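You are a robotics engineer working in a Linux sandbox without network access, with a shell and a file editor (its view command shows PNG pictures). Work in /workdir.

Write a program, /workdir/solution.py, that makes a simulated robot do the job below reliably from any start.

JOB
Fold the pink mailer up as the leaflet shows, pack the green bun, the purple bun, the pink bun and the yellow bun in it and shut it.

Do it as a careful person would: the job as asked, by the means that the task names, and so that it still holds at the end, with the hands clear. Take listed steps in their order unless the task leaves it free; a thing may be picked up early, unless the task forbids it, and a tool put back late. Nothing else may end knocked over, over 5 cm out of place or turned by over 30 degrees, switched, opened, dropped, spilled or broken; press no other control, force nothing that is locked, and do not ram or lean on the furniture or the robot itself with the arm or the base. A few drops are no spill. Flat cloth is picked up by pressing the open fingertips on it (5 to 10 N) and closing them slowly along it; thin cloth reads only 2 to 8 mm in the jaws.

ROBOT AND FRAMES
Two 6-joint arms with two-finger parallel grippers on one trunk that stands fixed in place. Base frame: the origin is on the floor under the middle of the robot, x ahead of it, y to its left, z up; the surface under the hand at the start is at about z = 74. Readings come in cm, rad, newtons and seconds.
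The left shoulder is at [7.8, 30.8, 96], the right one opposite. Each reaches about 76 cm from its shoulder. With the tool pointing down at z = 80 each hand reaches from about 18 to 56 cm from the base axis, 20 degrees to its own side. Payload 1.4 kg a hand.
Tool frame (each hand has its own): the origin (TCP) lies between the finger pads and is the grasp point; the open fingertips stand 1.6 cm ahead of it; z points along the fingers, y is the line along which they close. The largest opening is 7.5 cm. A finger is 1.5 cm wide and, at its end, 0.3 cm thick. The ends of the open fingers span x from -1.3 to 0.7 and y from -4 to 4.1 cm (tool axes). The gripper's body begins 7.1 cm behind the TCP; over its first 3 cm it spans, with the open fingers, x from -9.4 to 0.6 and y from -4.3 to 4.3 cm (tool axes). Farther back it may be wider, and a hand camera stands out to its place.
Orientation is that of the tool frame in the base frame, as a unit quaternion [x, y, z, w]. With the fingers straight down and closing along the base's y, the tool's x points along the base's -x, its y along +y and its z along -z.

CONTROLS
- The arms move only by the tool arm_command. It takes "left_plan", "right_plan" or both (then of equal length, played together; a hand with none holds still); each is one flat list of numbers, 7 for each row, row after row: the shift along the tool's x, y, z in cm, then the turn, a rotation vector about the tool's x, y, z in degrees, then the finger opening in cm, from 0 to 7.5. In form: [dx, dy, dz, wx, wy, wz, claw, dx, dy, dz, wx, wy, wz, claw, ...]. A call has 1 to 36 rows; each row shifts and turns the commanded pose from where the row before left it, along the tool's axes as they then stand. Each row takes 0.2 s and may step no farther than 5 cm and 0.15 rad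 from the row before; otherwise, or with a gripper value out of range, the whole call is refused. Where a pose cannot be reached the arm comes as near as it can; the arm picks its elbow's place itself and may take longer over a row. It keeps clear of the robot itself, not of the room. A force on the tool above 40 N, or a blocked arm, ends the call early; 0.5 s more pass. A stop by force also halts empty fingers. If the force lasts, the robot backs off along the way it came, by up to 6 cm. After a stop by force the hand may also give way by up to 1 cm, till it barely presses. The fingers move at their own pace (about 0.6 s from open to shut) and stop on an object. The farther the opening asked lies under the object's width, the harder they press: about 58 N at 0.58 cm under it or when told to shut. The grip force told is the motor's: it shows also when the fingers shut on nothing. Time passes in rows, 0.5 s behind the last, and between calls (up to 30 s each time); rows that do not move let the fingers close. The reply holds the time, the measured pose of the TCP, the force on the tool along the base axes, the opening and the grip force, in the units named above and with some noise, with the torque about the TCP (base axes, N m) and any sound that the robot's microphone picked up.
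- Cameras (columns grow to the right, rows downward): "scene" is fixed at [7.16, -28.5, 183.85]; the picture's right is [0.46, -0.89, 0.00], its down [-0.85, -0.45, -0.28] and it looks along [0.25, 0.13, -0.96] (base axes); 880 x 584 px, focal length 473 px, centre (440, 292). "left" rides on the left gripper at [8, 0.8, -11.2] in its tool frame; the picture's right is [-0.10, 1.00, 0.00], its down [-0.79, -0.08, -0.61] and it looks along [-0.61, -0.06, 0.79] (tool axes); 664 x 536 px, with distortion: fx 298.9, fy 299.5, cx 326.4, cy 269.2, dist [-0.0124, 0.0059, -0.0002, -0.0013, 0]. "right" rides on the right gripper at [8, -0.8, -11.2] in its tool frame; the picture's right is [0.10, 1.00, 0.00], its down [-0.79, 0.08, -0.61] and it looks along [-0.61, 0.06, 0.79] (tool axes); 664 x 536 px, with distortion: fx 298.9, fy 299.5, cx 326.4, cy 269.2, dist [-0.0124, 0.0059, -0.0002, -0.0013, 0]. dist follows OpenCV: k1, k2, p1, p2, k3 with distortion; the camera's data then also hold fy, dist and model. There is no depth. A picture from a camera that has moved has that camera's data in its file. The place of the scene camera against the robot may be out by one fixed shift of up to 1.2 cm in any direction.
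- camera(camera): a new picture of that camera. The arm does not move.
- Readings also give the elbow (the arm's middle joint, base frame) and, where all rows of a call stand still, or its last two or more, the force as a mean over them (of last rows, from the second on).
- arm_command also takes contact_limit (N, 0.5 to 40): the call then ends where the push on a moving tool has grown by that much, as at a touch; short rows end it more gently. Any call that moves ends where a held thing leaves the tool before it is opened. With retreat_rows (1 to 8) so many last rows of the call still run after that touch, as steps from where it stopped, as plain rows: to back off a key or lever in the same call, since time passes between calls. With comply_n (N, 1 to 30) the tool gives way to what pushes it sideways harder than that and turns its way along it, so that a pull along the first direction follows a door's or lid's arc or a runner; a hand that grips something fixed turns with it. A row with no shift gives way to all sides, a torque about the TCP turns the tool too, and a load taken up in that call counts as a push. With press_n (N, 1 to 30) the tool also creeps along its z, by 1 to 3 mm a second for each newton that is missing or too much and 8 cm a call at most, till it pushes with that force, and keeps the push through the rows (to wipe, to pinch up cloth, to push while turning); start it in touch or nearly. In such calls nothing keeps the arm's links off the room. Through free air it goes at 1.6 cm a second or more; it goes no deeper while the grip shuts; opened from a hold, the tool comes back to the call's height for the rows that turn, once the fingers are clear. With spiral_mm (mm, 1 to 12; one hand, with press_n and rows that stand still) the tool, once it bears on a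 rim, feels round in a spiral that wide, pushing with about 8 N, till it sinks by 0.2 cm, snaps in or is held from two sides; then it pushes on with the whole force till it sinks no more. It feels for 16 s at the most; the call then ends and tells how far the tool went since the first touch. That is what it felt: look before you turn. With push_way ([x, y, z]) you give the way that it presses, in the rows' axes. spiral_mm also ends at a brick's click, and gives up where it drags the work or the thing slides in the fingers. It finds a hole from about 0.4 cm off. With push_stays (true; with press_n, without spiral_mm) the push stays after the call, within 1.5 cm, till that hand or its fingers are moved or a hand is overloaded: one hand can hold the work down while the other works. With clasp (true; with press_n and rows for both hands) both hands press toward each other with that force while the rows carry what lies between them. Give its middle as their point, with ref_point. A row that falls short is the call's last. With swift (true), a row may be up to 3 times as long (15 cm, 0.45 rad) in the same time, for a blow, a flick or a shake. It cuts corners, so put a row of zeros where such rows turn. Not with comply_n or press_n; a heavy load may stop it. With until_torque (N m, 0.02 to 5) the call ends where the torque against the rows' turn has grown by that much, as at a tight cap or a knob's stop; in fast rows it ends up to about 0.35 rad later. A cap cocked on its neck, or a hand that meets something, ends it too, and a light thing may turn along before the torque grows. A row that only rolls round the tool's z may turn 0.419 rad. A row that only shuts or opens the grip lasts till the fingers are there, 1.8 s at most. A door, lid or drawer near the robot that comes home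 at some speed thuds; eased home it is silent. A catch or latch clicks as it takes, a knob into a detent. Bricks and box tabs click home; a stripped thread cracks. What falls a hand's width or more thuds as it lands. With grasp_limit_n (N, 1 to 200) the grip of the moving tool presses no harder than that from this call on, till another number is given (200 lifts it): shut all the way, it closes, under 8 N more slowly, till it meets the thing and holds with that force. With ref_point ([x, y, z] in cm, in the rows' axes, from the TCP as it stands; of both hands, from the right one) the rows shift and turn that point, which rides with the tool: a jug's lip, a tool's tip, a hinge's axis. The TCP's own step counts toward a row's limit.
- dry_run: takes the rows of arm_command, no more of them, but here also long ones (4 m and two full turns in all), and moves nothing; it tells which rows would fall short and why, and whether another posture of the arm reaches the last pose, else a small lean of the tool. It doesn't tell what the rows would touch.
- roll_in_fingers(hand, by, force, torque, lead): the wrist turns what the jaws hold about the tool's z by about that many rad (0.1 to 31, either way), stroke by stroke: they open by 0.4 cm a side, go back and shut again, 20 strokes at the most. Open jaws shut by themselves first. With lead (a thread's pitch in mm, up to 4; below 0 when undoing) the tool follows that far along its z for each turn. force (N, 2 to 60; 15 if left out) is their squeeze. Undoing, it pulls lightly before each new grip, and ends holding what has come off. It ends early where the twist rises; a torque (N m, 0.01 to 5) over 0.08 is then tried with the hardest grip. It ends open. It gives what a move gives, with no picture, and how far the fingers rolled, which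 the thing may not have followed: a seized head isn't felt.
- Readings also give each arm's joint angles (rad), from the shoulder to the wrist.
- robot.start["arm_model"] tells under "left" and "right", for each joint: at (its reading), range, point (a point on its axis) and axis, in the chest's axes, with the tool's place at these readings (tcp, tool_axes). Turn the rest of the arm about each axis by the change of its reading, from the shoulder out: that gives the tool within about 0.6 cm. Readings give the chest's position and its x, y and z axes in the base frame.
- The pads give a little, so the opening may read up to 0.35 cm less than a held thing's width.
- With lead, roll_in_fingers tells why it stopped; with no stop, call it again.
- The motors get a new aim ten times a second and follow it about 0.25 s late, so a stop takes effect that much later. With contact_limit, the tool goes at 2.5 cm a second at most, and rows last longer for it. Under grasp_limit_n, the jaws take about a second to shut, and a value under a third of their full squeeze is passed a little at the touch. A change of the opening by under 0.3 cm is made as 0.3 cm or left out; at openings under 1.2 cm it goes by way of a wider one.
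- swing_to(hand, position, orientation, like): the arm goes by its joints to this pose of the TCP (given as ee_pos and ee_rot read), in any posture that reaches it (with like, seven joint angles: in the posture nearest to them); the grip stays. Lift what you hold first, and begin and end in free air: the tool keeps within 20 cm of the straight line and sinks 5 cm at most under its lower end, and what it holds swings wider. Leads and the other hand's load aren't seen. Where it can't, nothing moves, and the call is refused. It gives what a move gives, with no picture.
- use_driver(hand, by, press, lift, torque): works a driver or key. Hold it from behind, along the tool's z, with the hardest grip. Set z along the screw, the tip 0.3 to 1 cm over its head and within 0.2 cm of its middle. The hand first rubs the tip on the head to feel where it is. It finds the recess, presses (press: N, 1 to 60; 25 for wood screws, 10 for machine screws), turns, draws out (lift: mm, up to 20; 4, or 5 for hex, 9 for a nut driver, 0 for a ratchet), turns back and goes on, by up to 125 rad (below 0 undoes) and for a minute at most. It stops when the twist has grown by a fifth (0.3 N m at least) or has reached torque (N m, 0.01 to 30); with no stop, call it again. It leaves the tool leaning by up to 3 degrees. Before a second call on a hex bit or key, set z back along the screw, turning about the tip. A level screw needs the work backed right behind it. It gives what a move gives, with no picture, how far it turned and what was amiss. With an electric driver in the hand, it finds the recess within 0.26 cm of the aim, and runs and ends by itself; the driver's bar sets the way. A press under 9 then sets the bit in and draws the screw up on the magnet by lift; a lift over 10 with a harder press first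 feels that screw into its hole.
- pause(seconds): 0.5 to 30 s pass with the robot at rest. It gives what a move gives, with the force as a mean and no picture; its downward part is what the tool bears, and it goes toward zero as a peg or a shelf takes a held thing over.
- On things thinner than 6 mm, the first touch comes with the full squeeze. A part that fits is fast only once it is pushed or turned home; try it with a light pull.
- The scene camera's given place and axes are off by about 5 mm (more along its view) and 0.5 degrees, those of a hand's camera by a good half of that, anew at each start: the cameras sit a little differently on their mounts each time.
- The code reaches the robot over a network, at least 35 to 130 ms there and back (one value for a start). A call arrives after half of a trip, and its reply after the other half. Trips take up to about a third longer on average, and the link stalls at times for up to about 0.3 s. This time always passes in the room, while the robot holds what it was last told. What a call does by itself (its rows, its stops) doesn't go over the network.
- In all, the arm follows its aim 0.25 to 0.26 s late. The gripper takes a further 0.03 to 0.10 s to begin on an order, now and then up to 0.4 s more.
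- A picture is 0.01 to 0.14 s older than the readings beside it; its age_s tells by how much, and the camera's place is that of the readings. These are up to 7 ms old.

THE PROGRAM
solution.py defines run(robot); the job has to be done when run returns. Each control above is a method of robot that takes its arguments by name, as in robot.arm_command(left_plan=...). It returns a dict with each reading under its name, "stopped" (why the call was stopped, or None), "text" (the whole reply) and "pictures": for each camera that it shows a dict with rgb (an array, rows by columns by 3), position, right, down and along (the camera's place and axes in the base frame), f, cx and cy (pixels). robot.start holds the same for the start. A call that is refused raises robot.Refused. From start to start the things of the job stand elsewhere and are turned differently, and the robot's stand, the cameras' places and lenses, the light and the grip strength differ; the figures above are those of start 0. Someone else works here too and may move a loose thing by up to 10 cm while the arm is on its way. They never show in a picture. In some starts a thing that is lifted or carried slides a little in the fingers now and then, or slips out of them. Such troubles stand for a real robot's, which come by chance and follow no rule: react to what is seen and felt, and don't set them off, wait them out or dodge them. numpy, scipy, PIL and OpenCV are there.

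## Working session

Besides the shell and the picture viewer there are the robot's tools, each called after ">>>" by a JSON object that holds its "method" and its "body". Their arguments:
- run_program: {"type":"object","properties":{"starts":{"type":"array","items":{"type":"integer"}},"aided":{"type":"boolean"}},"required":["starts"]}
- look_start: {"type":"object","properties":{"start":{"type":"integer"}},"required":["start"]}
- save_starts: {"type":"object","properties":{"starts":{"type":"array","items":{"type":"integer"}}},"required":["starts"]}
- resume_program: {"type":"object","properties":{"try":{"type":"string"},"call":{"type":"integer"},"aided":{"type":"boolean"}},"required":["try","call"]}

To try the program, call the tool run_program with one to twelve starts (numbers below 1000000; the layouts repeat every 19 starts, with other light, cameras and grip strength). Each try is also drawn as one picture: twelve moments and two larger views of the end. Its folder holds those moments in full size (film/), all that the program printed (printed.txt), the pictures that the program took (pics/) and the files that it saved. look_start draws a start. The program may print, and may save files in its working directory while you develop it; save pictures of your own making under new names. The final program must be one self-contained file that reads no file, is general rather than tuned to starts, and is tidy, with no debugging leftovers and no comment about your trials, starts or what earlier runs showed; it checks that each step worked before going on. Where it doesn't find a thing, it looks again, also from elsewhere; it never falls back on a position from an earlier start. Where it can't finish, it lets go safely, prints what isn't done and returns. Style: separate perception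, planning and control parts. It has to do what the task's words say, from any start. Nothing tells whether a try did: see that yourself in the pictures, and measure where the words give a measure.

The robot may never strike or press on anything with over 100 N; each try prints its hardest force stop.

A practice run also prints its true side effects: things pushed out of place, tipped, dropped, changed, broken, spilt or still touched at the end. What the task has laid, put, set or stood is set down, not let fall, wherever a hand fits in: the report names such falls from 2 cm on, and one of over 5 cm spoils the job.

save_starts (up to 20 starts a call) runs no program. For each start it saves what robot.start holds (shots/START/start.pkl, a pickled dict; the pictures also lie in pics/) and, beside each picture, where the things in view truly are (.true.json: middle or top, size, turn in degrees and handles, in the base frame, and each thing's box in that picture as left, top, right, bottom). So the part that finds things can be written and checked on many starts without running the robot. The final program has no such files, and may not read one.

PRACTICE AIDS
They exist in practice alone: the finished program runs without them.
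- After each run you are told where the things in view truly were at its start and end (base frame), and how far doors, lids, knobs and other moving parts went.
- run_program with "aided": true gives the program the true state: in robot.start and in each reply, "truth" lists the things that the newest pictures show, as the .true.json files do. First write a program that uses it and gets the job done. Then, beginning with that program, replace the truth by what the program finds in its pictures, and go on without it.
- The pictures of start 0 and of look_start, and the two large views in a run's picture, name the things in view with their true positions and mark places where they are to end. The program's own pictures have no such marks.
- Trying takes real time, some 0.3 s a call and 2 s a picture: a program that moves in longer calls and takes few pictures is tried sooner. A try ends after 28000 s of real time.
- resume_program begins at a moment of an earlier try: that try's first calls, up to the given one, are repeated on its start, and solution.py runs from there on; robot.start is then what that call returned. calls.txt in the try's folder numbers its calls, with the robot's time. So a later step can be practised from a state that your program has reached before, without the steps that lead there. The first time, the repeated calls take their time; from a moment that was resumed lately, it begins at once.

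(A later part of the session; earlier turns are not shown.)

>>> {"method": "run_program", "body": {"starts": [19,20,21,22,23,24,25,27,29,30,32,33], "aided": true}}

```text
start 19: the program ran to its end; ended at 986 s after 624 calls; force stops 0; side effects: none; picture: runs/077_start19/film.png
truly, at the start (base frame, cm): pink mailer middle [30.4, -4.3, 74.1], turned -99.0 degrees; green bun middle [45.7, 16.3, 76.0], turned -110.0 degrees; pink mailer inside top [30.8, -4.3, 74.3], turned -99.0 degrees; purple bun middle [46.9, 32.1, 76.0], turned -146.0 degrees; pink bun middle [49.4, -38.4, 76.0], turned -120.0 degrees; yellow bun middle [24.6, -43.6, 76.0], turned -108.0 degrees; pink mailer right back ear middle [36.2, -20.1, 74.1], turned to 0.0 degrees (shut 90.0, open 0.0); pink mailer right outer wall middle [27.9, -20.1, 74.1], turned to -0.0 degrees (shut 90.0, open 0.0); pink mailer right wall top middle [27.4, -23.5, 74.1], turned to -0.0 degrees (shut 90.0, open 0.0); pink mailer right lid wing middle [44.5, -20.7, 74.1], turned to 0.0 degrees (shut 90.0, open 0.0); pink mailer right inner wall middle [26.8, -26.9, 74.1], turned to -0.0 degrees (shut 90.0, open 0.0); pink mailer back wall middle [38.6, -5.6, 74.1], turned to -0.0 degrees (shut 90.0, open 0.0); pink mailer right front ear middle [20.1, -17.6, 74.1], turned to -0.0 degrees (shut 90.0, open 0.0); pink mailer lid middle [46.7, -6.9, 74.1], turned to -0.0 degrees (shut 90.0, open 0.0); pink mailer front wall middle [22.2, -3.0, 74.1], turned to 0.0 degrees (shut 90.0, open 0.0); pink mailer tuck flap middle [54.4, -8.1, 74.1], turned to -0.0 degrees (shut 90.0, open 0.0)
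truly, at the end (base frame, cm): pink mailer left wall top middle [25.9, 28.9, 80.5], turned to 89.3 degrees (shut 90.0, open 0.0); pink mailer left outer wall middle [25.9, 29.2, 77.3], turned to 89.6 degrees (shut 90.0, open 0.0); pink mailer left lid wing middle [26.2, 28.1, 78.1], turned to 90.0 degrees (shut 90.0, open 0.0); pink mailer lid middle [28.3, 16.5, 80.4], turned to 89.9 degrees (shut 90.0, open 0.0); pink mailer back wall middle [33.3, 17.5, 77.3], turned to 91.2 degrees (shut 90.0, open 0.0); pink mailer tuck flap middle [23.4, 15.6, 77.4], turned to 89.7 degrees (shut 90.0, open 0.0); pink mailer front wall middle [23.2, 15.6, 77.3], turned to 89.1 degrees (shut 90.0, open 0.0); pink mailer right wall top middle [30.6, 4.2, 80.4], turned to 92.8 degrees (shut 90.0, open 0.0); pink mailer right lid wing middle [30.5, 5.0, 78.0], turned to 89.2 degrees (shut 90.0, open 0.0); pink mailer right inner wall middle [30.5, 4.6, 77.4], turned to 86.5 degrees (shut 90.0, open 0.0); pink mailer right outer wall middle [30.6, 3.9, 77.3], turned to 89.6 degrees (shut 90.0, open 0.0)
truly, parts that move: pink mailer right back ear turns from 90 (shut) to 0 (open) degrees: 0 at the start, 0 to 157.1 on the way, 89.4 at the end; pink mailer right outer wall turns from 90 (shut) to 0 (open) degrees: -0 at the start, -0 to 90.4 on the way, 89.6 at the end; pink mailer right wall top turns from 90 (shut) to 0 (open) degrees: -0 at the start, -0 to 98.8 on the way, 92.8 at the end; pink mailer right lid wing turns from 90 (shut) to 0 (open) degrees: 0 at the start, 0 to 152.1 on the way, 89.2 at the end; pink mailer right inner wall turns from 90 (shut) to 0 (open) degrees: -0 at the start, -0 to 107.4 on the way, 86.5 at the end; pink mailer back wall turns from 90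 (shut) to 0 (open) degrees: -0 at the start, -0.1 to 138.1 on the way, 91.2 at the end; pink mailer right front ear turns from 90 (shut) to 0 (open) degrees: -0 at the start, -11.1 to 153 on the way, 89.4 at the end; pink mailer lid turns from 90 (shut) to 0 (open) degrees: -0 at the start, -1.9 to 89.9 on the way, 89.9 at the end
could not clear the table: the arm was stopped: stopped in row 8 (left hand): the held thing left the tool; the commanded pose is now the measured one
could not raise the front and back walls: the crease of the right back ear stands at only -0 degrees
could not pack the green bun: the arm was stopped: stopped in row 6 (left hand): the held thing left the tool; the commanded pose is now the measured one

start 20: the program ran to its end; ended at 979 s after 621 calls; force stops 0; side effects: none; picture: runs/077_start20/film.png
truly, at the start (base frame, cm): pink mailer middle [39.0, -9.2, 74.1], turned -79.0 degrees; green bun middle [59.5, 18.1, 76.0], turned -3.0 degrees; pink mailer inside top [39.4, -9.1, 74.3], turned -79.0 degrees; purple bun middle [33.5, 32.0, 76.0], turned -121.0 degrees; pink bun middle [67.9, -42.5, 76.0], turned -83.0 degrees; yellow bun middle [27.8, -41.0, 76.0], turned -16.0 degrees; pink mailer right front ear middle [34.0, -25.3, 74.1], turned to -0.0 degrees (shut 90.0, open 0.0); pink mailer left wall top middle [35.2, 9.9, 74.1], turned to -0.0 degrees (shut 90.0, open 0.0); pink mailer left outer wall middle [35.9, 6.5, 74.1], turned to -0.0 degrees (shut 90.0, open 0.0); pink mailer left inner wall middle [34.5, 13.2, 74.1], turned to -0.0 degrees (shut 90.0, open 0.0); pink mailer left front ear middle [28.1, 3.6, 74.1], turned to -0.0 degrees (shut 90.0, open 0.0); pink mailer right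 outer wall middle [42.2, -24.9, 74.1], turned to -0.0 degrees (shut 90.0, open 0.0); pink mailer right wall top middle [42.9, -28.3, 74.1], turned to -0.0 degrees (shut 90.0, open 0.0); pink mailer right inner wall middle [43.6, -31.6, 74.1], turned to -0.0 degrees (shut 90.0, open 0.0); pink mailer left back ear middle [44.1, 6.9, 74.1], turned to 0.0 degrees (shut 90.0, open 0.0); pink mailer front wall middle [30.9, -10.8, 74.1], turned to 0.0 degrees (shut 90.0, open 0.0)
truly, at the end (base frame, cm): pink mailer middle [29.2, 7.0, 74.1], turned -88.0 degrees; pink mailer left wall top middle [28.7, 19.5, 80.4], turned to 93.0 degrees (shut 90.0, open 0.0); pink mailer left outer wall middle [28.7, 19.8, 77.3], turned to 89.6 degrees (shut 90.0, open 0.0); pink mailer left lid wing middle [28.9, 18.6, 77.9], turned to 91.1 degrees (shut 90.0, open 0.0); pink mailer lid middle [29.2, 7.0, 80.2], turned to 91.4 degrees (shut 90.0, open 0.0); pink mailer front wall middle [24.0, 6.8, 77.3], turned to 89.2 degrees (shut 90.0, open 0.0); pink mailer tuck flap middle [24.3, 6.8, 77.2], turned to 88.2 degrees (shut 90.0, open 0.0); pink mailer back wall middle [34.2, 7.1, 77.3], turned to 91.2 degrees (shut 90.0, open 0.0); pink mailer right wall top middle [29.6, -5.6, 80.5], turned to 86.3 degrees (shut 90.0, open 0.0); pink mailer right outer wall middle [29.6, -5.9, 77.3], turned to 89.6 degrees (shut 90.0, open 0.0); pink mailer right inner wall middle [29.6, -5.2, 77.4], turned to 93.0 degrees (shut 90.0, open 0.0); pink mailer right lid wing middle [29.7, -4.8, 77.9], turned to 89.1 degrees (shut 90.0, open 0.0)
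truly, parts that move: pink mailer right front ear turns from 90 (shut) to 0 (open) degrees: -0 at the start, -3.9 to 152.8 on the way, 89.4 at the end; pink mailer left wall top turns from 90 (shut) to 0 (open) degrees: -0 at the start, -0 to 99.2 on the way, 93 at the end; pink mailer left outer wall turns from 90 (shut) to 0 (open) degrees: -0 at the start, -0 to 90.4 on the way, 89.6 at the end; pink mailer left inner wall turns from 90 (shut) to 0 (open) degrees: -0 at the start, -0 to 109.9 on the way, 86.3 at the end; pink mailer left front ear turns from 90 (shut) to 0 (open) degrees: -0 at the start, -11.8 to 153.5 on the way, 89.4 at the end; pink mailer right outer wall turns from 90 (shut) to 0 (open) degrees: -0 at the start, -0 to 90.4 on the way, 89.6 at the end; pink mailer right wall top turns from 90 (shut) to 0 (open) degrees: -0 at the start, -0 to 92.4 on the way, 86.3 at the end; pink mailer right inner wall turns from 90 (shut) to 0 (open) degrees: -0 at the start, -0 to 107.7 on the way, 93 at the end
could not pack the green bun: the arm was stopped: stopped in row 29 (left hand): the held thing left the tool; the commanded pose is now the measured one
could not pack the yellow bun: the arm was stopped: stopped in row 12 (right hand): the held thing left the tool; the commanded pose is now the measured one

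start 21: the program ran to its end; ended at 919 s after 574 calls; force stops 0; side effects: none; picture: runs/077_start21/film.png
truly, at the start (base frame, cm): pink mailer middle [31.2, -12.6, 74.1], turned -102.0 degrees; green bun middle [57.6, 16.4, 76.0], turned 72.0 degrees; pink mailer inside top [31.6, -12.7, 74.3], turned -102.0 degrees; purple bun middle [42.4, 16.6, 76.0], turned -47.0 degrees; pink bun middle [39.6, -37.9, 76.0], turned 109.0 degrees; yellow bun middle [44.9, -57.9, 76.0], turned -37.0 degrees; pink mailer left front ear middle [26.3, 3.5, 74.1], turned to -0.0 degrees (shut 90.0, open 0.0); pink mailer right outer wall middle [27.8, -28.3, 74.1], turned to -0.0 degrees (shut 90.0, open 0.0); pink mailer right wall top middle [27.1, -31.7, 74.1], turned to -0.0 degrees (shut 90.0, open 0.0); pink mailer right inner wall middle [26.4, -35.0, 74.1], turned to -0.0 degrees (shut 90.0, open 0.0); pink mailer right back ear middle [36.0, -28.8, 74.1], turned to 0.0 degrees (shut 90.0, open 0.0); pink mailer left outer wall middle [34.6, 3.0, 74.1], turned to -0.0 degrees (shut 90.0, open 0.0); pink mailer left wall top middle [35.3, 6.4, 74.1], turned to -0.0 degrees (shut 90.0, open 0.0); pink mailer right front ear middle [20.1, -25.3, 74.1], turned to -0.0 degrees (shut 90.0, open 0.0); pink mailer left inner wall middle [36.0, 9.7, 74.1], turned to -0.0 degrees (shut 90.0, open 0.0); pink mailer front wall middle [23.1, -10.9, 74.1], turned to 0.0 degrees (shut 90.0, open 0.0)
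truly, at the end (base frame, cm): pink mailer left wall top middle [27.5, 23.4, 80.5], turned to 86.3 degrees (shut 90.0, open 0.0); pink mailer left outer wall middle [27.5, 23.7, 77.3], turned to 89.6 degrees (shut 90.0, open 0.0); pink mailer left lid wing middle [27.7, 22.5, 78.0], turned to 90.8 degrees (shut 90.0, open 0.0); pink mailer left inner wall middle [27.6, 23.0, 77.4], turned to 93.0 degrees (shut 90.0, open 0.0); pink mailer left front ear middle [24.6, 23.1, 77.2], turned to 89.4 degrees (shut 90.0, open 0.0); pink mailer lid middle [28.6, 10.9, 80.3], turned to 90.4 degrees (shut 90.0, open 0.0); pink mailer back wall middle [33.6, 11.3, 77.3], turned to 91.2 degrees (shut 90.0, open 0.0); pink mailer tuck flap middle [23.7, 10.5, 77.3], turned to 89.3 degrees (shut 90.0, open 0.0); pink mailer front wall middle [23.4, 10.5, 77.3], turned to 89.1 degrees (shut 90.0, open 0.0); pink mailer right wall top middle [29.6, -1.6, 80.4], turned to 92.9 degrees (shut 90.0, open 0.0)
truly, parts that move: pink mailer left front ear turns from 90 (shut) to 0 (open) degrees: -0 at the start, -6 to 153.5 on the way, 89.4 at the end; pink mailer right outer wall turns from 90 (shut) to 0 (open) degrees: -0 at the start, -0 to 90.4 on the way, 89.6 at the end; pink mailer right wall top turns from 90 (shut) to 0 (open) degrees: -0 at the start, -0 to 94.1 on the way, 92.9 at the end; pink mailer right inner wall turns from 90 (shut) to 0 (open) degrees: -0 at the start, -0 to 111.2 on the way, 86.5 at the end; pink mailer right back ear turns from 90 (shut) to 0 (open) degrees: 0 at the start, 0 to 155.9 on the way, 89.5 at the end; pink mailer left outer wall turns from 90 (shut) to 0 (open) degrees: -0 at the start, -0 to 90.4 on the way, 89.6 at the end; pink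 mailer left wall top turns from 90 (shut) to 0 (open) degrees: -0 at the start, -0 to 98.4 on the way, 86.3 at the end; pink mailer right front ear turns from 90 (shut) to 0 (open) degrees: -0 at the start, -11.8 to 154.2 on the way, 89.4 at the end

start 22: the program ran to its end; ended at 869 s after 556 calls; force stops 0; side effects: none; picture: runs/077_start22/film.png
truly, at the start (base frame, cm): pink mailer middle [30.4, -7.5, 74.1], turned -120.0 degrees; green bun middle [53.0, 19.7, 76.0], turned 129.0 degrees; pink mailer inside top [30.8, -7.7, 74.3], turned -120.0 degrees; purple bun middle [36.4, 23.3, 76.0], turned 64.0 degrees; pink bun middle [49.5, -45.1, 76.0], turned -136.0 degrees; yellow bun middle [31.4, -48.1, 76.0], turned 164.0 degrees; pink mailer right lid wing middle [37.6, -27.9, 74.1], turned to 0.0 degrees (shut 90.0, open 0.0); pink mailer right back ear middle [30.1, -24.4, 74.1], turned to 0.0 degrees (shut 90.0, open 0.0); pink mailer front wall middle [23.3, -3.3, 74.1], turned to 0.0 degrees (shut 90.0, open 0.0); pink mailer left front ear middle [30.8, 9.3, 74.1], turned to -0.0 degrees (shut 90.0, open 0.0); pink mailer left outer wall middle [38.5, 6.3, 74.1], turned to -0.0 degrees (shut 90.0, open 0.0); pink mailer right outer wall middle [22.4, -21.3, 74.1], turned to -0.0 degrees (shut 90.0, open 0.0); pink mailer right wall top middle [20.6, -24.4, 74.1], turned to -0.0 degrees (shut 90.0, open 0.0); pink mailer lid middle [44.7, -15.8, 74.1], turned to -0.0 degrees (shut 90.0, open 0.0); pink mailer right inner wall middle [18.9, -27.3, 74.1], turned to 0.0 degrees (shut 90.0, open 0.0); pink mailer back wall middle [37.6, -11.7, 74.1], turned to -0.0 degrees (shut 90.0, open 0.0)
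truly, at the end (base frame, cm): pink mailer left wall top middle [27.4, 19.8, 80.4], turned to 92.2 degrees (shut 90.0, open 0.0); pink mailer left outer wall middle [27.4, 20.2, 77.3], turned to 89.6 degrees (shut 90.0, open 0.0); pink mailer left lid wing middle [27.6, 19.1, 78.0], turned to 89.0 degrees (shut 90.0, open 0.0); pink mailer left front ear middle [24.5, 19.7, 77.2], turned to 89.4 degrees (shut 90.0, open 0.0); pink mailer lid middle [28.0, 7.3, 80.3], turned to 90.6 degrees (shut 90.0, open 0.0); pink mailer back wall middle [33.1, 7.5, 77.3], turned to 91.2 degrees (shut 90.0, open 0.0); pink mailer tuck flap middle [23.1, 7.1, 77.3], turned to 89.0 degrees (shut 90.0, open 0.0); pink mailer front wall middle [22.8, 7.1, 77.3], turned to 89.1 degrees (shut 90.0, open 0.0); pink mailer right wall top middle [28.6, -5.2, 80.5], turned to 86.0 degrees (shut 90.0, open 0.0); pink mailer right outer wall middle [28.6, -5.5, 77.3], turned to 89.6 degrees (shut 90.0, open 0.0); pink mailer right inner wall middle [28.5, -4.8, 77.4], turned to 93.4 degrees (shut 90.0, open 0.0)
truly, parts that move: pink mailer right lid wing turns from 90 (shut) to 0 (open) degrees: 0 at the start, -1.8 to 153.1 on the way, 89.1 at the end; pink mailer right back ear turns from 90 (shut) to 0 (open) degrees: 0 at the start, 0 to 154.7 on the way, 89.5 at the end; pink mailer front wall turns from 90 (shut) to 0 (open) degrees: 0 at the start, 0 to 139 on the way, 89.1 at the end; pink mailer left front ear turns from 90 (shut) to 0 (open) degrees: -0 at the start, -1.1 to 153.1 on the way, 89.4 at the end; pink mailer left outer wall turns from 90 (shut) to 0 (open) degrees: -0 at the start, -0 to 90.4 on the way, 89.6 at the end; pink mailer right outer wall turns from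 90 (shut) to 0 (open) degrees: -0 at the start, -0 to 90.4 on the way, 89.6 at the end; pink mailer right wall top turns from 90 (shut) to 0 (open) degrees: -0 at the start, -0 to 98.9 on the way, 86 at the end; pink mailer lid turns from 90 (shut) to 0 (open) degrees: -0 at the start, -2.2 to 90.6 on the way, 90.6 at the end

start 23: the program ran to its end; ended at 947 s after 599 calls; force stops 0; side effects: none; picture: runs/077_start23/film.png
truly, at the start (base frame, cm): pink mailer middle [24.9, 6.2, 74.1], turned -104.0 degrees; green bun middle [32.5, 38.5, 76.0], turned 86.0 degrees; pink mailer inside top [25.3, 6.2, 74.3], turned -104.0 degrees; purple bun middle [45.0, 27.2, 76.0], turned -23.0 degrees; pink bun middle [28.5, -24.5, 76.0], turned -25.0 degrees; yellow bun middle [25.2, -42.7, 76.0], turned -44.0 degrees; pink mailer left back ear middle [36.3, 18.7, 74.1], turned to 0.0 degrees (shut 90.0, open 0.0); pink mailer right back ear middle [29.4, -10.0, 74.1], turned to 0.0 degrees (shut 90.0, open 0.0); pink mailer right lid wing middle [37.6, -11.2, 74.1], turned to 0.0 degrees (shut 90.0, open 0.0); pink mailer left outer wall middle [28.7, 21.8, 74.1], turned to -0.0 degrees (shut 90.0, open 0.0); pink mailer left lid wing middle [44.2, 16.0, 74.1], turned to 0.0 degrees (shut 90.0, open 0.0); pink mailer left wall top middle [29.5, 25.2, 74.1], turned to -0.0 degrees (shut 90.0, open 0.0); pink mailer right outer wall middle [21.2, -9.3, 74.1], turned to -0.0 degrees (shut 90.0, open 0.0); pink mailer left inner wall middle [30.3, 28.5, 74.1], turned to -0.0 degrees (shut 90.0, open 0.0); pink mailer back wall middle [33.0, 4.3, 74.1], turned to -0.0 degrees (shut 90.0, open 0.0); pink mailer right wall top middle [20.4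, -12.7, 74.1], turned to -0.0 degrees (shut 90.0, open 0.0)
truly, at the end (base frame, cm): pink mailer middle [35.7, 7.7, 74.1], turned -78.0 degrees; green bun middle [36.1, 10.4, 76.3], turned 12.0 degrees; pink mailer inside top [36.1, 7.8, 74.3], turned -78.0 degrees; purple bun middle [34.8, 16.2, 76.3], turned -77.0 degrees; pink bun middle [37.0, 4.7, 76.3], turned 101.0 degrees; yellow bun middle [38.4, -0.3, 76.3], turned 14.0 degrees; pink mailer left lid wing middle [34.8, 19.4, 84.6], turned to 91.1 degrees (shut 90.0, open 0.0); pink mailer left wall top middle [33.2, 20.0, 80.5], turned to 90.2 degrees (shut 90.0, open 0.0); pink mailer left outer wall middle [33.1, 20.3, 77.3], turned to 89.6 degrees (shut 90.0, open 0.0); pink mailer left inner wall middle [33.2, 19.6, 77.4], turned to 89.1 degrees (shut 90.0, open 0.0); pink mailer tuck flap middle [35.2, 7.6, 90.5], turned to 62.2 degrees (shut 90.0, open 0.0); pink mailer lid middle [39.4, 8.5, 85.2], turned to 16.8 degrees (shut 90.0, open 0.0); pink mailer back wall middle [40.8, 8.7, 77.3], turned to 89.9 degrees (shut 90.0, open 0.0); pink mailer front wall middle [30.6, 6.7, 77.3], turned to 89.7 degrees (shut 90.0, open 0.0); pink mailer right lid wing middle [39.6, -3.5, 84.6], turned to 88.5 degrees (shut 90.0, open 0.0); pink mailer right wall top middle [38.2, -4.6, 80.5], turned to 82.8 degrees (shut 90.0, open 0.0)
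truly, parts that move: pink mailer left back ear turns from 90 (shut) to 0 (open) degrees: 0 at the start, -11.7 to 155.9 on the way, 89.4 at the end; pink mailer right back ear turns from 90 (shut) to 0 (open) degrees: 0 at the start, 0 to 155.2 on the way, 89.4 at the end; pink mailer right lid wing turns from 90 (shut) to 0 (open) degrees: 0 at the start, -1.5 to 151.2 on the way, 88.5 at the end; pink mailer left outer wall turns from 90 (shut) to 0 (open) degrees: -0 at the start, -0 to 90.4 on the way, 89.6 at the end; pink mailer left lid wing turns from 90 (shut) to 0 (open) degrees: 0 at the start, -6.6 to 155.7 on the way, 91.1 at the end; pink mailer left wall top turns from 90 (shut) to 0 (open) degrees: -0 at the start, -0 to 97.1 on the way, 90.2 at the end; pink mailer right outer wall turns from 90 (shut) to 0 (open) degrees: -0 at the start, -0 to 90.4 on the way, 89.6 at the end; pink mailer left inner wall turns from 90 (shut) to 0 (open) degrees: -0 at the start, -0 to 109.9 on the way, 89.1 at the end
could not shut the lid: the left hand fell short
could not shut the lid: the left hand fell short
could not shut the lid: the right hand missed a flap
could not shut the lid: no free way for the right hand
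could not shut the lid: no free way for the right hand
could not shut the lid: no free way for the right hand
not done: shut the lid

start 24: the program ran to its end; ended at 933 s after 585 calls; force stops 0; side effects: none; picture: runs/077_start24/film.png
truly, at the start (base frame, cm): pink mailer middle [39.1, -12.3, 74.1], turned -76.0 degrees; green bun middle [47.1, 12.8, 76.0], turned -119.0 degrees; pink mailer inside top [39.5, -12.2, 74.3], turned -76.0 degrees; purple bun middle [62.0, 20.3, 76.0], turned -139.0 degrees; pink bun middle [34.3, -45.2, 76.0], turned 13.0 degrees; yellow bun middle [45.3, -49.1, 76.0], turned 125.0 degrees; pink mailer right front ear middle [34.9, -28.6, 74.1], turned to -0.0 degrees (shut 90.0, open 0.0); pink mailer right outer wall middle [43.1, -27.8, 74.1], turned to -0.0 degrees (shut 90.0, open 0.0); pink mailer right wall top middle [43.9, -31.1, 74.1], turned to -0.0 degrees (shut 90.0, open 0.0); pink mailer right inner wall middle [44.8, -34.4, 74.1], turned to -0.0 degrees (shut 90.0, open 0.0); pink mailer front wall middle [31.1, -14.3, 74.1], turned to 0.0 degrees (shut 90.0, open 0.0); pink mailer right back ear middle [50.7, -24.5, 74.1], turned to 0.0 degrees (shut 90.0, open 0.0); pink mailer left inner wall middle [33.5, 9.9, 74.1], turned to -0.0 degrees (shut 90.0, open 0.0); pink mailer back wall middle [47.2, -10.2, 74.1], turned to -0.0 degrees (shut 90.0, open 0.0); pink mailer left wall top middle [34.3, 6.6, 74.1], turned to -0.0 degrees (shut 90.0, open 0.0); pink mailer right lid wing middle [58.5, -21.8, 74.1], turned to 0.0 degrees (shut 90.0, open 0.0)
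truly, at the end (base frame, cm): pink mailer middle [42.7, 16.5, 74.1], turned -44.0 degrees; purple bun middle [37.0, 23.1, 76.3], turned -131.0 degrees; yellow bun middle [48.4, 10.7, 76.3], turned -47.0 degrees; pink mailer left lid wing middle [34.6, 25.0, 83.4], turned to 89.3 degrees (shut 90.0, open 0.0); pink mailer left wall top middle [33.8, 25.2, 80.5], turned to 87.6 degrees (shut 90.0, open 0.0); pink mailer left outer wall middle [33.5, 25.4, 77.3], turned to 89.6 degrees (shut 90.0, open 0.0); pink mailer tuck flap middle [40.5, 14.2, 88.3], turned to 66.2 degrees (shut 90.0, open 0.0); pink mailer lid middle [44.3, 18.1, 84.6], turned to 32.6 degrees (shut 90.0, open 0.0); pink mailer back wall middle [46.3, 20.1, 77.3], turned to 90.7 degrees (shut 90.0, open 0.0); pink mailer front wall middle [39.1, 12.8, 77.3], turned to 89.5 degrees (shut 90.0, open 0.0); pink mailer right lid wing middle [51.4, 8.6, 83.4], turned to 90.3 degrees (shut 90.0, open 0.0)
truly, parts that move: pink mailer right front ear turns from 90 (shut) to 0 (open) degrees: -0 at the start, -5.5 to 152.9 on the way, 89.4 at the end; pink mailer right outer wall turns from 90 (shut) to 0 (open) degrees: -0 at the start, -0 to 90.4 on the way, 89.6 at the end; pink mailer right wall top turns from 90 (shut) to 0 (open) degrees: -0 at the start, -0 to 94.2 on the way, 91.9 at the end; pink mailer right inner wall turns from 90 (shut) to 0 (open) degrees: -0 at the start, -0 to 110.2 on the way, 87.5 at the end; pink mailer front wall turns from 90 (shut) to 0 (open) degrees: 0 at the start, 0 to 138.5 on the way, 89.5 at the end; pink mailer right back ear turns from 90 (shut) to 0 (open) degrees: 0 at the start, -11.5 to 159.8 on the way, 89.4 at the end; pink mailer left inner wall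 turns from 90 (shut) to 0 (open) degrees: -0 at the start, -0 to 111.1 on the way, 91.7 at the end; pink mailer back wall turns from 90 (shut) to 0 (open) degrees: -0 at the start, -0 to 138.6 on the way, 90.7 at the end
could not pack the yellow bun: the arm was stopped: stopped in row 6 (right hand): the held thing left the tool; the commanded pose is now the measured one
could not shut the lid: the left hand fell short
could not shut the lid: the right hand missed a flap
could not shut the lid: the mailer was not made out
could not shut the lid: the right hand missed a flap
could not shut the lid: no free way for the right hand
could not shut the lid: no free way for the right hand
not done: shut the lid

start 25: the program ran to its end; ended at 935 s after 575 calls; force stops 0; side effects: none; picture: runs/077_start25/film.png
truly, at the start (base frame, cm): pink mailer middle [31.1, 8.2, 74.1], turned -118.0 degrees; green bun middle [52.2, 29.6, 76.0], turned 124.0 degrees; pink mailer inside top [31.4, 8.1, 74.3], turned -118.0 degrees; purple bun middle [24.8, 33.1, 76.0], turned 43.0 degrees; pink bun middle [47.0, -26.7, 76.0], turned -28.0 degrees; yellow bun middle [27.0, -25.8, 76.0], turned -78.0 degrees; pink mailer right back ear middle [31.5, -8.6, 74.1], turned to 0.0 degrees (shut 90.0, open 0.0); pink mailer right lid wing middle [39.1, -11.8, 74.1], turned to 0.0 degrees (shut 90.0, open 0.0); pink mailer right outer wall middle [23.6, -5.9, 74.1], turned to -0.0 degrees (shut 90.0, open 0.0); pink mailer right wall top middle [22.0, -9.0, 74.1], turned to -0.0 degrees (shut 90.0, open 0.0); pink mailer right inner wall middle [20.5, -12.0, 74.1], turned to -0.0 degrees (shut 90.0, open 0.0); pink mailer back wall middle [38.4,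 4.4, 74.1], turned to -0.0 degrees (shut 90.0, open 0.0); pink mailer lid middle [45.6, 0.6, 74.1], turned to -0.0 degrees (shut 90.0, open 0.0); pink mailer right front ear middle [17.0, -1.1, 74.1], turned to -0.0 degrees (shut 90.0, open 0.0); pink mailer front wall middle [23.7, 12.1, 74.1], turned to 0.0 degrees (shut 90.0, open 0.0); pink mailer left front ear middle [30.7, 25.1, 74.1], turned to -0.0 degrees (shut 90.0, open 0.0)
truly, at the end (base frame, cm): pink mailer middle [29.0, 10.4, 74.1], turned -85.0 degrees; pink mailer left wall top middle [27.9, 22.9, 80.4], turned to 92.8 degrees (shut 90.0, open 0.0); pink mailer left outer wall middle [27.9, 23.2, 77.3], turned to 89.6 degrees (shut 90.0, open 0.0); pink mailer left lid wing middle [28.1, 22.1, 77.9], turned to 90.2 degrees (shut 90.0, open 0.0); pink mailer left inner wall middle [27.9, 22.5, 77.4], turned to 86.5 degrees (shut 90.0, open 0.0); pink mailer left front ear middle [25.0, 22.6, 77.2], turned to 89.4 degrees (shut 90.0, open 0.0); pink mailer lid middle [29.0, 10.4, 80.2], turned to 91.4 degrees (shut 90.0, open 0.0); pink mailer back wall middle [34.1, 10.9, 77.3], turned to 91.2 degrees (shut 90.0, open 0.0); pink mailer front wall middle [23.8, 9.9, 77.3], turned to 89.2 degrees (shut 90.0, open 0.0); pink mailer tuck flap middle [24.1, 10.0, 77.2], turned to 88.2 degrees (shut 90.0, open 0.0); pink mailer right wall top middle [30.1, -2.1, 80.5], turned to 87.4 degrees (shut 90.0, open 0.0); pink mailer right outer wall middle [30.2, -2.4, 77.3], turned to 89.6 degrees (shut 90.0, open 0.0); pink mailer right inner wall middle [30.1, -1.7, 77.4], turned to 91.9 degrees (shut 90.0, open 0.0)
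truly, parts that move: pink mailer right back ear turns from 90 (shut) to 0 (open) degrees: 0 at the start, 0 to 151.4 on the way, 89.5 at the end; pink mailer right lid wing turns from 90 (shut) to 0 (open) degrees: 0 at the start, -1.8 to 150.4 on the way, 89.1 at the end; pink mailer right outer wall turns from 90 (shut) to 0 (open) degrees: -0 at the start, -0 to 90.4 on the way, 89.6 at the end; pink mailer right wall top turns from 90 (shut) to 0 (open) degrees: -0 at the start, -0 to 98.6 on the way, 87.4 at the end; pink mailer right inner wall turns from 90 (shut) to 0 (open) degrees: -0 at the start, -0 to 110.6 on the way, 91.9 at the end; pink mailer back wall turns from 90 (shut) to 0 (open) degrees: -0 at the start, -0 to 139.1 on the way, 91.2 at the end; pink mailer lid turns from 90 (shut) to 0 (open) degrees: -0 at the start, -2 to 91.4 on the way, 91.4 at the end; pink mailer right front ear turns from 90 (shut) to 0 (open) degrees: -0 at the start, -10.7 to 153.4 on the way, 89.4 at the end

start 27: the program ran to its end; ended at 769 s after 478 calls; force stops 0; side effects: none; picture: runs/077_start27/film.png
truly, at the start (base frame, cm): pink mailer middle [36.2, -21.6, 74.1], turned -92.0 degrees; green bun middle [54.6, 14.8, 76.0], turned -12.0 degrees; pink mailer inside top [36.6, -21.6, 74.3], turned -92.0 degrees; purple bun middle [33.5, 20.3, 76.0], turned -31.0 degrees; pink bun middle [41.9, -54.0, 76.0], turned -140.0 degrees; yellow bun middle [65.5, -38.8, 76.0], turned 55.0 degrees; pink mailer right outer wall middle [35.5, -37.5, 74.1], turned to -0.0 degrees (shut 90.0, open 0.0); pink mailer left front ear middle [28.7, -6.5, 74.1], turned to -0.0 degrees (shut 90.0, open 0.0); pink mailer right back ear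 middle [43.7, -36.6, 74.1], turned to 0.0 degrees (shut 90.0, open 0.0); pink mailer right wall top middle [35.3, -41.0, 74.1], turned to -0.0 degrees (shut 90.0, open 0.0); pink mailer left inner wall middle [37.2, 1.3, 74.1], turned to -0.0 degrees (shut 90.0, open 0.0); pink mailer left wall top middle [37.0, -2.1, 74.1], turned to -0.0 degrees (shut 90.0, open 0.0); pink mailer right front ear middle [27.4, -35.9, 74.1], turned to -0.0 degrees (shut 90.0, open 0.0); pink mailer left outer wall middle [36.9, -5.6, 74.1], turned to -0.0 degrees (shut 90.0, open 0.0); pink mailer right inner wall middle [35.2, -44.4, 74.1], turned to -0.0 degrees (shut 90.0, open 0.0); pink mailer back wall middle [44.5, -21.9, 74.1], turned to -0.0 degrees (shut 90.0, open 0.0)
truly, at the end (base frame, cm): pink mailer middle [34.7, -1.3, 74.1], turned -90.0 degrees; green bun middle [35.4, 1.5, 76.3], turned -178.0 degrees; pink mailer inside top [35.1, -1.3, 74.3], turned -90.0 degrees; purple bun middle [36.7, 7.4, 76.7], turned -163.0 degrees; pink bun middle [41.9, -54.0, 76.0], turned -140.0 degrees; yellow bun middle [65.5, -38.8, 76.0], turned 55.0 degrees; pink mailer right lid wing middle [39.9, -15.4, 85.4], turned to -0.7 degrees (shut 90.0, open 0.0); pink mailer left lid wing middle [40.0, 12.6, 85.4], turned to 1.2 degrees (shut 90.0, open 0.0); pink mailer right wall top middle [34.6, -13.9, 80.5], turned to 86.1 degrees (shut 90.0, open 0.0); pink mailer right front ear middle [31.7, -13.8, 77.2], turned to 89.4 degrees (shut 90.0, open 0.0); pink mailer right outer wall middle [34.6, -14.2, 77.3], turned to 89.6 degrees (shut 90.0, open 0.0); pink mailer left wall top middle [34.7, 11.2, 80.5], turned to 86.5 degrees (shut 90.0, open 0.0); pink mailer right inner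 wall middle [34.6, -13.5, 77.4], turned to 93.3 degrees (shut 90.0, open 0.0); pink mailer right back ear middle [37.5, -13.9, 77.2], turned to 89.4 degrees (shut 90.0, open 0.0); pink mailer left outer wall middle [34.7, 11.5, 77.3], turned to 89.6 degrees (shut 90.0, open 0.0); pink mailer tuck flap middle [40.2, -1.4, 93.2], turned to -0.1 degrees (shut 90.0, open 0.0)
truly, parts that move: pink mailer right outer wall turns from 90 (shut) to 0 (open) degrees: -0 at the start, -0 to 90.4 on the way, 89.6 at the end; pink mailer left front ear turns from 90 (shut) to 0 (open) degrees: -0 at the start, -10.8 to 154.2 on the way, 89.4 at the end; pink mailer right back ear turns from 90 (shut) to 0 (open) degrees: 0 at the start, -11.1 to 156.7 on the way, 89.4 at the end; pink mailer right wall top turns from 90 (shut) to 0 (open) degrees: -0 at the start, -0 to 98.9 on the way, 86.1 at the end; pink mailer left inner wall turns from 90 (shut) to 0 (open) degrees: -0 at the start, -0 to 111.9 on the way, 92.9 at the end; pink mailer left wall top turns from 90 (shut) to 0 (open) degrees: -0 at the start, -0 to 86.6 on the way, 86.5 at the end; pink mailer right front ear turns from 90 (shut) to 0 (open) degrees: -0 at the start, -5.7 to 153.5 on the way, 89.4 at the end; pink mailer left outer wall turns from 90 (shut) to 0 (open) degrees: -0 at the start, -0 to 90.4 on the way, 89.6 at the end
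could not pack the purple bun: the arm was stopped: stopped in row 15 (left hand): the held thing left the tool; the commanded pose is now the measured one
could not pack the purple bun: the purple bun is not as it was seen
could not pack the purple bun: the purple bun is not as it was seen
could not pack the purple bun: the purple bun is not as it was seen
could not pack the purple bun: the purple bun is not as it was seen
could not pack the purple bun: the purple bun is not as it was seen
not done: pack the purple bun; pack the pink bun; pack the yellow bun; fold the right wing; fold the left wing; fold the tuck; shut the lid

start 29: the program ran to its end; ended at 160 s after 138 calls; force stops 0; side effects: none; picture: runs/077_start29/film.png
truly, at the start (base frame, cm): pink mailer middle [41.0, 1.7, 74.1], turned -106.0 degrees; green bun middle [75.7, 27.8, 76.0], turned 62.0 degrees; pink mailer inside top [41.4, 1.6, 74.3], turned -106.0 degrees; purple bun middle [49.6, 37.4, 76.0], turned -148.0 degrees; pink bun middle [64.3, -37.5, 76.0], turned -14.0 degrees; yellow bun middle [57.8, -24.8, 76.0], turned -115.0 degrees; pink mailer right inner wall middle [34.7, -20.3, 74.1], turned to -0.0 degrees (shut 90.0, open 0.0); pink mailer right wall top middle [35.6, -17.0, 74.1], turned to -0.0 degrees (shut 90.0, open 0.0); pink mailer right outer wall middle [36.6, -13.7, 74.1], turned to -0.0 degrees (shut 90.0, open 0.0); pink mailer left inner wall middle [47.4, 23.7, 74.1], turned to -0.0 degrees (shut 90.0, open 0.0); pink mailer right front ear middle [29.1, -10.2, 74.1], turned to -0.0 degrees (shut 90.0, open 0.0); pink mailer right back ear middle [44.8, -14.7, 74.1], turned to 0.0 degrees (shut 90.0, open 0.0); pink mailer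 left front ear middle [37.3, 18.1, 74.1], turned to -0.0 degrees (shut 90.0, open 0.0); pink mailer left wall top middle [46.4, 20.4, 74.1], turned to -0.0 degrees (shut 90.0, open 0.0); pink mailer right lid wing middle [52.9, -16.3, 74.1], turned to 0.0 degrees (shut 90.0, open 0.0); pink mailer left outer wall middle [45.5, 17.1, 74.1], turned to -0.0 degrees (shut 90.0, open 0.0)
truly, at the end (base frame, cm): pink mailer middle [41.0, 1.7, 74.1], turned -106.0 degrees; green bun middle [75.7, 27.8, 76.0], turned 62.0 degrees; pink mailer inside top [41.4, 1.6, 74.3], turned -106.0 degrees; purple bun middle [43.4, 49.1, 76.0], turned 180.0 degrees; pink bun middle [64.3, -37.5, 76.0], turned -14.0 degrees; yellow bun middle [50.0, -48.6, 76.0], turned -90.0 degrees; pink mailer right inner wall middle [34.7, -20.3, 74.1], turned to -0.0 degrees (shut 90.0, open 0.0); pink mailer right wall top middle [35.6, -17.0, 74.1], turned to -0.0 degrees (shut 90.0, open 0.0); pink mailer left front ear middle [37.3, 18.1, 74.1], turned to -0.0 degrees (shut 90.0, open 0.0); pink mailer left inner wall middle [47.4, 23.7, 74.1], turned to -0.0 degrees (shut 90.0, open 0.0); pink mailer left wall top middle [46.4, 20.4, 74.1], turned to -0.0 degrees (shut 90.0, open 0.0); pink mailer right outer wall middle [36.6, -13.7, 74.1], turned to -0.0 degrees (shut 90.0, open 0.0); pink mailer left outer wall middle [45.5, 17.1, 74.1], turned to -0.0 degrees (shut 90.0, open 0.0); pink mailer right front ear middle [29.1, -10.2, 74.1], turned to -0.0 degrees (shut 90.0, open 0.0); pink mailer right back ear middle [44.8, -14.7, 74.1], turned to 0.0 degrees (shut 90.0, open 0.0); pink mailer right lid wing middle [52.9, -16.3, 74.1], turned to 0.0 degrees (shut 90.0, open 0.0)
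truly, parts that move: pink mailer right inner wall turns from 90 (shut) to 0 (open) degrees: -0 at the start, -0 to -0 on the way, -0 at the end; pink mailer right wall top turns from 90 (shut) to 0 (open) degrees: -0 at the start, -0 to -0 on the way, -0 at the end; pink mailer right outer wall turns from 90 (shut) to 0 (open) degrees: -0 at the start, -0 to -0 on the way, -0 at the end; pink mailer left inner wall turns from 90 (shut) to 0 (open) degrees: -0 at the start, -0 to -0 on the way, -0 at the end; pink mailer right front ear turns from 90 (shut) to 0 (open) degrees: -0 at the start, -0 to -0 on the way, -0 at the end; pink mailer right back ear turns from 90 (shut) to 0 (open) degrees: 0 at the start, 0 to 0 on the way, 0 at the end; pink mailer left front ear turns from 90 (shut) to 0 (open) degrees: -0 at the start, -0 to -0 on the way, -0 at the end; pink mailer left wall top turns from 90 (shut) to 0 (open) degrees: -0 at the start, -0 to -0 on the way, -0 at the end
could not clear the table: the purple bun is not as it was seen
could not clear the table: the green bun is not as it was seen
could not clear the table: the green bun is not as it was seen
could not clear the table: the green bun is not as it was seen
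could not clear the table: the green bun is not as it was seen
could not clear the table: the green bun is not as it was seen
not done: clear the table; raise the front and back walls; fold the left back ear in; fold the left front ear in; fold the right back ear in; fold the right front ear in; raise the right end; raise the left end; lock the right end; lock the left end; pack the green bun; pack the purple bun; pack the pink bun; pack the yellow bun; fold the right wing; fold the left wing; fold the tuck; shut the lid

start 30: the program ran to its end; ended at 955 s after 573 calls; force stops 0; side effects: none; picture: runs/077_start30/film.png
truly, at the start (base frame, cm): pink mailer middle [27.1, -10.7, 74.1], turned -86.0 degrees; green bun middle [19.3, 20.1, 76.0], turned -177.0 degrees; pink mailer inside top [27.5, -10.7, 74.3], turned -86.0 degrees; purple bun middle [35.0, 17.9, 76.0], turned 63.0 degrees; pink bun middle [57.2, -36.8, 76.0], turned -2.0 degrees; yellow bun middle [33.1, -42.9, 76.0], turned 50.0 degrees; pink mailer left outer wall middle [25.8, 5.3, 74.1], turned to -0.0 degrees (shut 90.0, open 0.0); pink mailer left wall top middle [25.6, 8.7, 74.1], turned to -0.0 degrees (shut 90.0, open 0.0); pink mailer left back ear middle [34.1, 4.6, 74.1], turned to 0.0 degrees (shut 90.0, open 0.0); pink mailer left inner wall middle [25.3, 12.1, 74.1], turned to -0.0 degrees (shut 90.0, open 0.0); pink mailer left front ear middle [17.8, 3.4, 74.1], turned to -0.0 degrees (shut 90.0, open 0.0); pink mailer left lid wing middle [42.4, 4.5, 74.1], turned to 0.0 degrees (shut 90.0, open 0.0); pink mailer back wall middle [35.4, -10.1, 74.1], turned to -0.0 degrees (shut 90.0, open 0.0); pink mailer front wall middle [18.8, -11.3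, 74.1], turned to 0.0 degrees (shut 90.0, open 0.0); pink mailer right outer wall middle [28.3, -26.6, 74.1], turned to -0.0 degrees (shut 90.0, open 0.0); pink mailer right wall top middle [28.6, -30.1, 74.1], turned to -0.0 degrees (shut 90.0, open 0.0)
truly, at the end (base frame, cm): pink mailer middle [29.0, 7.9, 74.1], turned -88.0 degrees; pink mailer left wall top middle [28.5, 20.4, 80.5], turned to 86.8 degrees (shut 90.0, open 0.0); pink mailer left outer wall middle [28.5, 20.8, 77.3], turned to 89.6 degrees (shut 90.0, open 0.0); pink mailer left lid wing middle [28.7, 19.7, 78.0], turned to 89.0 degrees (shut 90.0, open 0.0); pink mailer left inner wall middle [28.5, 20.1, 77.4], turned to 92.5 degrees (shut 90.0, open 0.0); pink mailer lid middle [29.1, 7.9, 80.3], turned to 91.0 degrees (shut 90.0, open 0.0); pink mailer tuck flap middle [24.1, 7.7, 77.2], turned to 88.6 degrees (shut 90.0, open 0.0); pink mailer front wall middle [23.8, 7.7, 77.3], turned to 89.2 degrees (shut 90.0, open 0.0); pink mailer back wall middle [34.1, 8.1, 77.3], turned to 91.2 degrees (shut 90.0, open 0.0); pink mailer right wall top middle [29.6, -4.6, 80.4], turned to 91.5 degrees (shut 90.0, open 0.0); pink mailer right outer wall middle [29.6, -4.9, 77.3], turned to 89.6 degrees (shut 90.0, open 0.0); pink mailer right inner wall middle [29.5, -4.2, 77.4], turned to 87.8 degrees (shut 90.0, open 0.0); pink mailer right lid wing middle [29.7, -3.8, 77.9], turned to 89.0 degrees (shut 90.0, open 0.0)
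truly, parts that move: pink mailer left outer wall turns from 90 (shut) to 0 (open) degrees: -0 at the start, -0 to 90.4 on the way, 89.6 at the end; pink mailer left wall top turns from 90 (shut) to 0 (open) degrees: -0 at the start, -0 to 99.2 on the way, 86.8 at the end; pink mailer left back ear turns from 90 (shut) to 0 (open) degrees: 0 at the start, 0 to 151.2 on the way, 89.4 at the end; pink mailer left inner wall turns from 90 (shut) to 0 (open) degrees: -0 at the start, -0 to 110.4 on the way, 92.5 at the end; pink mailer left front ear turns from 90 (shut) to 0 (open) degrees: -0 at the start, -11.2 to 154 on the way, 89.4 at the end; pink mailer left lid wing turns from 90 (shut) to 0 (open) degrees: 0 at the start, -1.7 to 151.1 on the way, 89 at the end; pink mailer back wall turns from 90 (shut) to 0 (open) degrees: -0 at the start, -0 to 139 on the way, 91.2 at the end; pink mailer front wall turns from 90 (shut) to 0 (open) degrees: 0 at the start, 0 to 137.8 on the way, 89.2 at the end

start 32: the program ran to its end; ended at 923 s after 593 calls; force stops 0; side effects: none; picture: runs/077_start32/film.png
truly, at the start (base frame, cm): pink mailer middle [31.5, 1.4, 74.1], turned -74.0 degrees; green bun middle [34.7, 26.3, 76.0], turned -165.0 degrees; pink mailer inside top [31.9, 1.5, 74.3], turned -74.0 degrees; purple bun middle [43.8, 34.7, 76.0], turned -28.0 degrees; pink bun middle [61.8, -26.4, 76.0], turned -8.0 degrees; yellow bun middle [49.9, -32.2, 76.0], turned -12.0 degrees; pink mailer left back ear middle [35.3, 17.8, 74.1], turned to 0.0 degrees (shut 90.0, open 0.0); pink mailer left lid wing middle [43.5, 19.3, 74.1], turned to 0.0 degrees (shut 90.0, open 0.0); pink mailer left outer wall middle [27.1,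 16.7, 74.1], turned to -0.0 degrees (shut 90.0, open 0.0); pink mailer left wall top middle [26.2, 20.1, 74.1], turned to -0.0 degrees (shut 90.0, open 0.0); pink mailer back wall middle [39.5, 3.6, 74.1], turned to -0.0 degrees (shut 90.0, open 0.0); pink mailer left inner wall middle [25.3, 23.4, 74.1], turned to -0.0 degrees (shut 90.0, open 0.0); pink mailer lid middle [47.4, 5.9, 74.1], turned to -0.0 degrees (shut 90.0, open 0.0); pink mailer left front ear middle [19.6, 13.3, 74.1], turned to -0.0 degrees (shut 90.0, open 0.0); pink mailer tuck flap middle [54.8, 8.0, 74.1], turned to -0.0 degrees (shut 90.0, open 0.0); pink mailer front wall middle [23.6, -0.9, 74.1], turned to 0.0 degrees (shut 90.0, open 0.0)
truly, at the end (base frame, cm): pink mailer middle [30.4, 8.2, 74.1], turned -87.0 degrees; pink mailer left wall top middle [29.8, 20.7, 80.5], turned to 86.3 degrees (shut 90.0, open 0.0); pink mailer left outer wall middle [29.8, 21.0, 77.3], turned to 89.6 degrees (shut 90.0, open 0.0); pink mailer left lid wing middle [30.0, 19.8, 77.9], turned to 90.4 degrees (shut 90.0, open 0.0); pink mailer left inner wall middle [29.8, 20.3, 77.4], turned to 93.0 degrees (shut 90.0, open 0.0); pink mailer lid middle [30.4, 8.2, 80.2], turned to 91.4 degrees (shut 90.0, open 0.0); pink mailer back wall middle [35.5, 8.4, 77.3], turned to 91.2 degrees (shut 90.0, open 0.0); pink mailer front wall middle [25.2, 7.9, 77.3], turned to 89.2 degrees (shut 90.0, open 0.0); pink mailer tuck flap middle [25.5, 7.9, 77.2], turned to 88.2 degrees (shut 90.0, open 0.0); pink mailer right wall top middle [31.0, -4.4, 80.5], turned to 88.4 degrees (shut 90.0, open 0.0); pink mailer right outer wall middle [31.0, -4.7, 77.3], turned to 89.6 degrees (shut 90.0, open 0.0); pink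 mailer right inner wall middle [30.9, -4.0, 77.4], turned to 90.9 degrees (shut 90.0, open 0.0); pink mailer right lid wing middle [31.1, -3.6, 77.9], turned to 89.1 degrees (shut 90.0, open 0.0)
truly, parts that move: pink mailer left back ear turns from 90 (shut) to 0 (open) degrees: 0 at the start, 0 to 153.6 on the way, 89.4 at the end; pink mailer left lid wing turns from 90 (shut) to 0 (open) degrees: 0 at the start, -1.6 to 154 on the way, 90.4 at the end; pink mailer left outer wall turns from 90 (shut) to 0 (open) degrees: -0 at the start, -0 to 90.4 on the way, 89.6 at the end; pink mailer left wall top turns from 90 (shut) to 0 (open) degrees: -0 at the start, -0 to 98.9 on the way, 86.3 at the end; pink mailer back wall turns from 90 (shut) to 0 (open) degrees: -0 at the start, -0 to 138.8 on the way, 91.2 at the end; pink mailer left inner wall turns from 90 (shut) to 0 (open) degrees: -0 at the start, -0 to 110.2 on the way, 93 at the end; pink mailer lid turns from 90 (shut) to 0 (open) degrees: -0 at the start, -1.9 to 91.4 on the way, 91.4 at the end; pink mailer left front ear turns from 90 (shut) to 0 (open) degrees: -0 at the start, -11 to 153.4 on the way, 89.4 at the end

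start 33: the program ran to its end; ended at 1150 s after 731 calls; force stops 0; side effects: none; picture: runs/077_start33/film.png
truly, at the start (base frame, cm): pink mailer middle [38.9, -10.8, 74.1], turned -105.0 degrees; green bun middle [54.7, 17.6, 76.0], turned -72.0 degrees; pink mailer inside top [39.2, -10.9, 74.3], turned -105.0 degrees; purple bun middle [66.8, 16.0, 76.0], turned 28.0 degrees; pink bun middle [56.4, -37.9, 76.0], turned -170.0 degrees; yellow bun middle [45.4, -38.2, 76.0], turned -177.0 degrees; pink mailer right inner wall middle [33.1, -32.9, 74.1], turned to -0.0 degrees (shut 90.0, open 0.0); pink mailer right wall top middle [34.0, -29.6, 74.1], turned to -0.0 degrees (shut 90.0, open 0.0); pink mailer right outer wall middle [34.8, -26.3, 74.1], turned to -0.0 degrees (shut 90.0, open 0.0); pink mailer right front ear middle [27.3, -23.0, 74.1], turned to -0.0 degrees (shut 90.0, open 0.0); pink mailer right back ear middle [43.0, -27.1, 74.1], turned to 0.0 degrees (shut 90.0, open 0.0); pink mailer left inner wall middle [44.6, 11.4, 74.1], turned to -0.0 degrees (shut 90.0, open 0.0); pink mailer left front ear middle [34.7, 5.6, 74.1], turned to -0.0 degrees (shut 90.0, open 0.0); pink mailer left wall top middle [43.7, 8.1, 74.1], turned to -0.0 degrees (shut 90.0, open 0.0); pink mailer right lid wing middle [51.2, -28.4, 74.1], turned to 0.0 degrees (shut 90.0, open 0.0); pink mailer left outer wall middle [42.9, 4.7, 74.1], turned to -0.0 degrees (shut 90.0, open 0.0)
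truly, at the end (base frame, cm): pink mailer middle [32.4, 10.6, 74.1], turned -84.0 degrees; pink mailer left wall top middle [31.1, 23.1, 80.4], turned to 92.1 degrees (shut 90.0, open 0.0); pink mailer left outer wall middle [31.1, 23.4, 77.3], turned to 89.6 degrees (shut 90.0, open 0.0); pink mailer left front ear middle [28.2, 22.8, 77.2], turned to 89.4 degrees (shut 90.0, open 0.0); pink mailer left lid wing middle [31.3, 22.3, 78.0], turned to 89.3 degrees (shut 90.0, open 0.0); pink mailer left inner wall middle [31.2, 22.7, 77.4], turned to 87.2 degrees (shut 90.0, open 0.0); pink mailer lid middle [32.4, 10.6, 80.3], turned to 91.0 degrees (shut 90.0, open 0.0); pink mailer front wall middle [27.2, 10.1, 77.3], turned to 89.2 degrees (shut 90.0, open 0.0); pink mailer tuck flap middle [27.5, 10.1, 77.2], turned to 88.6 degrees (shut 90.0, open 0.0); pink mailer back wall middle [37.4, 11.1, 77.3], turned to 91.2 degrees (shut 90.0, open 0.0); pink mailer right wall top middle [33.6, -1.8, 80.4], turned to 92.8 degrees (shut 90.0, open 0.0); pink mailer right outer wall middle [33.6, -2.2, 77.3], turned to 89.6 degrees (shut 90.0, open 0.0)
truly, parts that move: pink mailer right inner wall turns from 90 (shut) to 0 (open) degrees: -0 at the start, -0 to 110.2 on the way, 86.6 at the end; pink mailer right wall top turns from 90 (shut) to 0 (open) degrees: -0 at the start, -0 to 99 on the way, 92.8 at the end; pink mailer right outer wall turns from 90 (shut) to 0 (open) degrees: -0 at the start, -0 to 90.4 on the way, 89.6 at the end; pink mailer right front ear turns from 90 (shut) to 0 (open) degrees: -0 at the start, -12 to 152.9 on the way, 89.4 at the end; pink mailer right back ear turns from 90 (shut) to 0 (open) degrees: 0 at the start, 0 to 156.2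 on the way, 89.4 at the end; pink mailer left inner wall turns from 90 (shut) to 0 (open) degrees: -0 at the start, -0 to 108.8 on the way, 87.2 at the end; pink mailer left front ear turns from 90 (shut) to 0 (open) degrees: -0 at the start, -4.6 to 153.7 on the way, 89.4 at the end; pink mailer left wall top turns from 90 (shut) to 0 (open) degrees: -0 at the start, -0 to 99 on the way, 92.1 at the end
could not clear the table: the arm was stopped: stopped in row 8 (right hand): the held thing left the tool; the commanded pose is now the measured one
could not clear the table: the purple bun is not as it was seen
could not clear the table: the purple bun is not as it was seen
could not clear the table: the purple bun is not as it was seen
could not pack the green bun: the arm was stopped: stopped in row 5 (left hand): the held thing left the tool; the commanded pose is now the measured one
could not pack the green bun: the arm was stopped: stopped in row 8 (left hand): the held thing left the tool; the commanded pose is now the measured one
```

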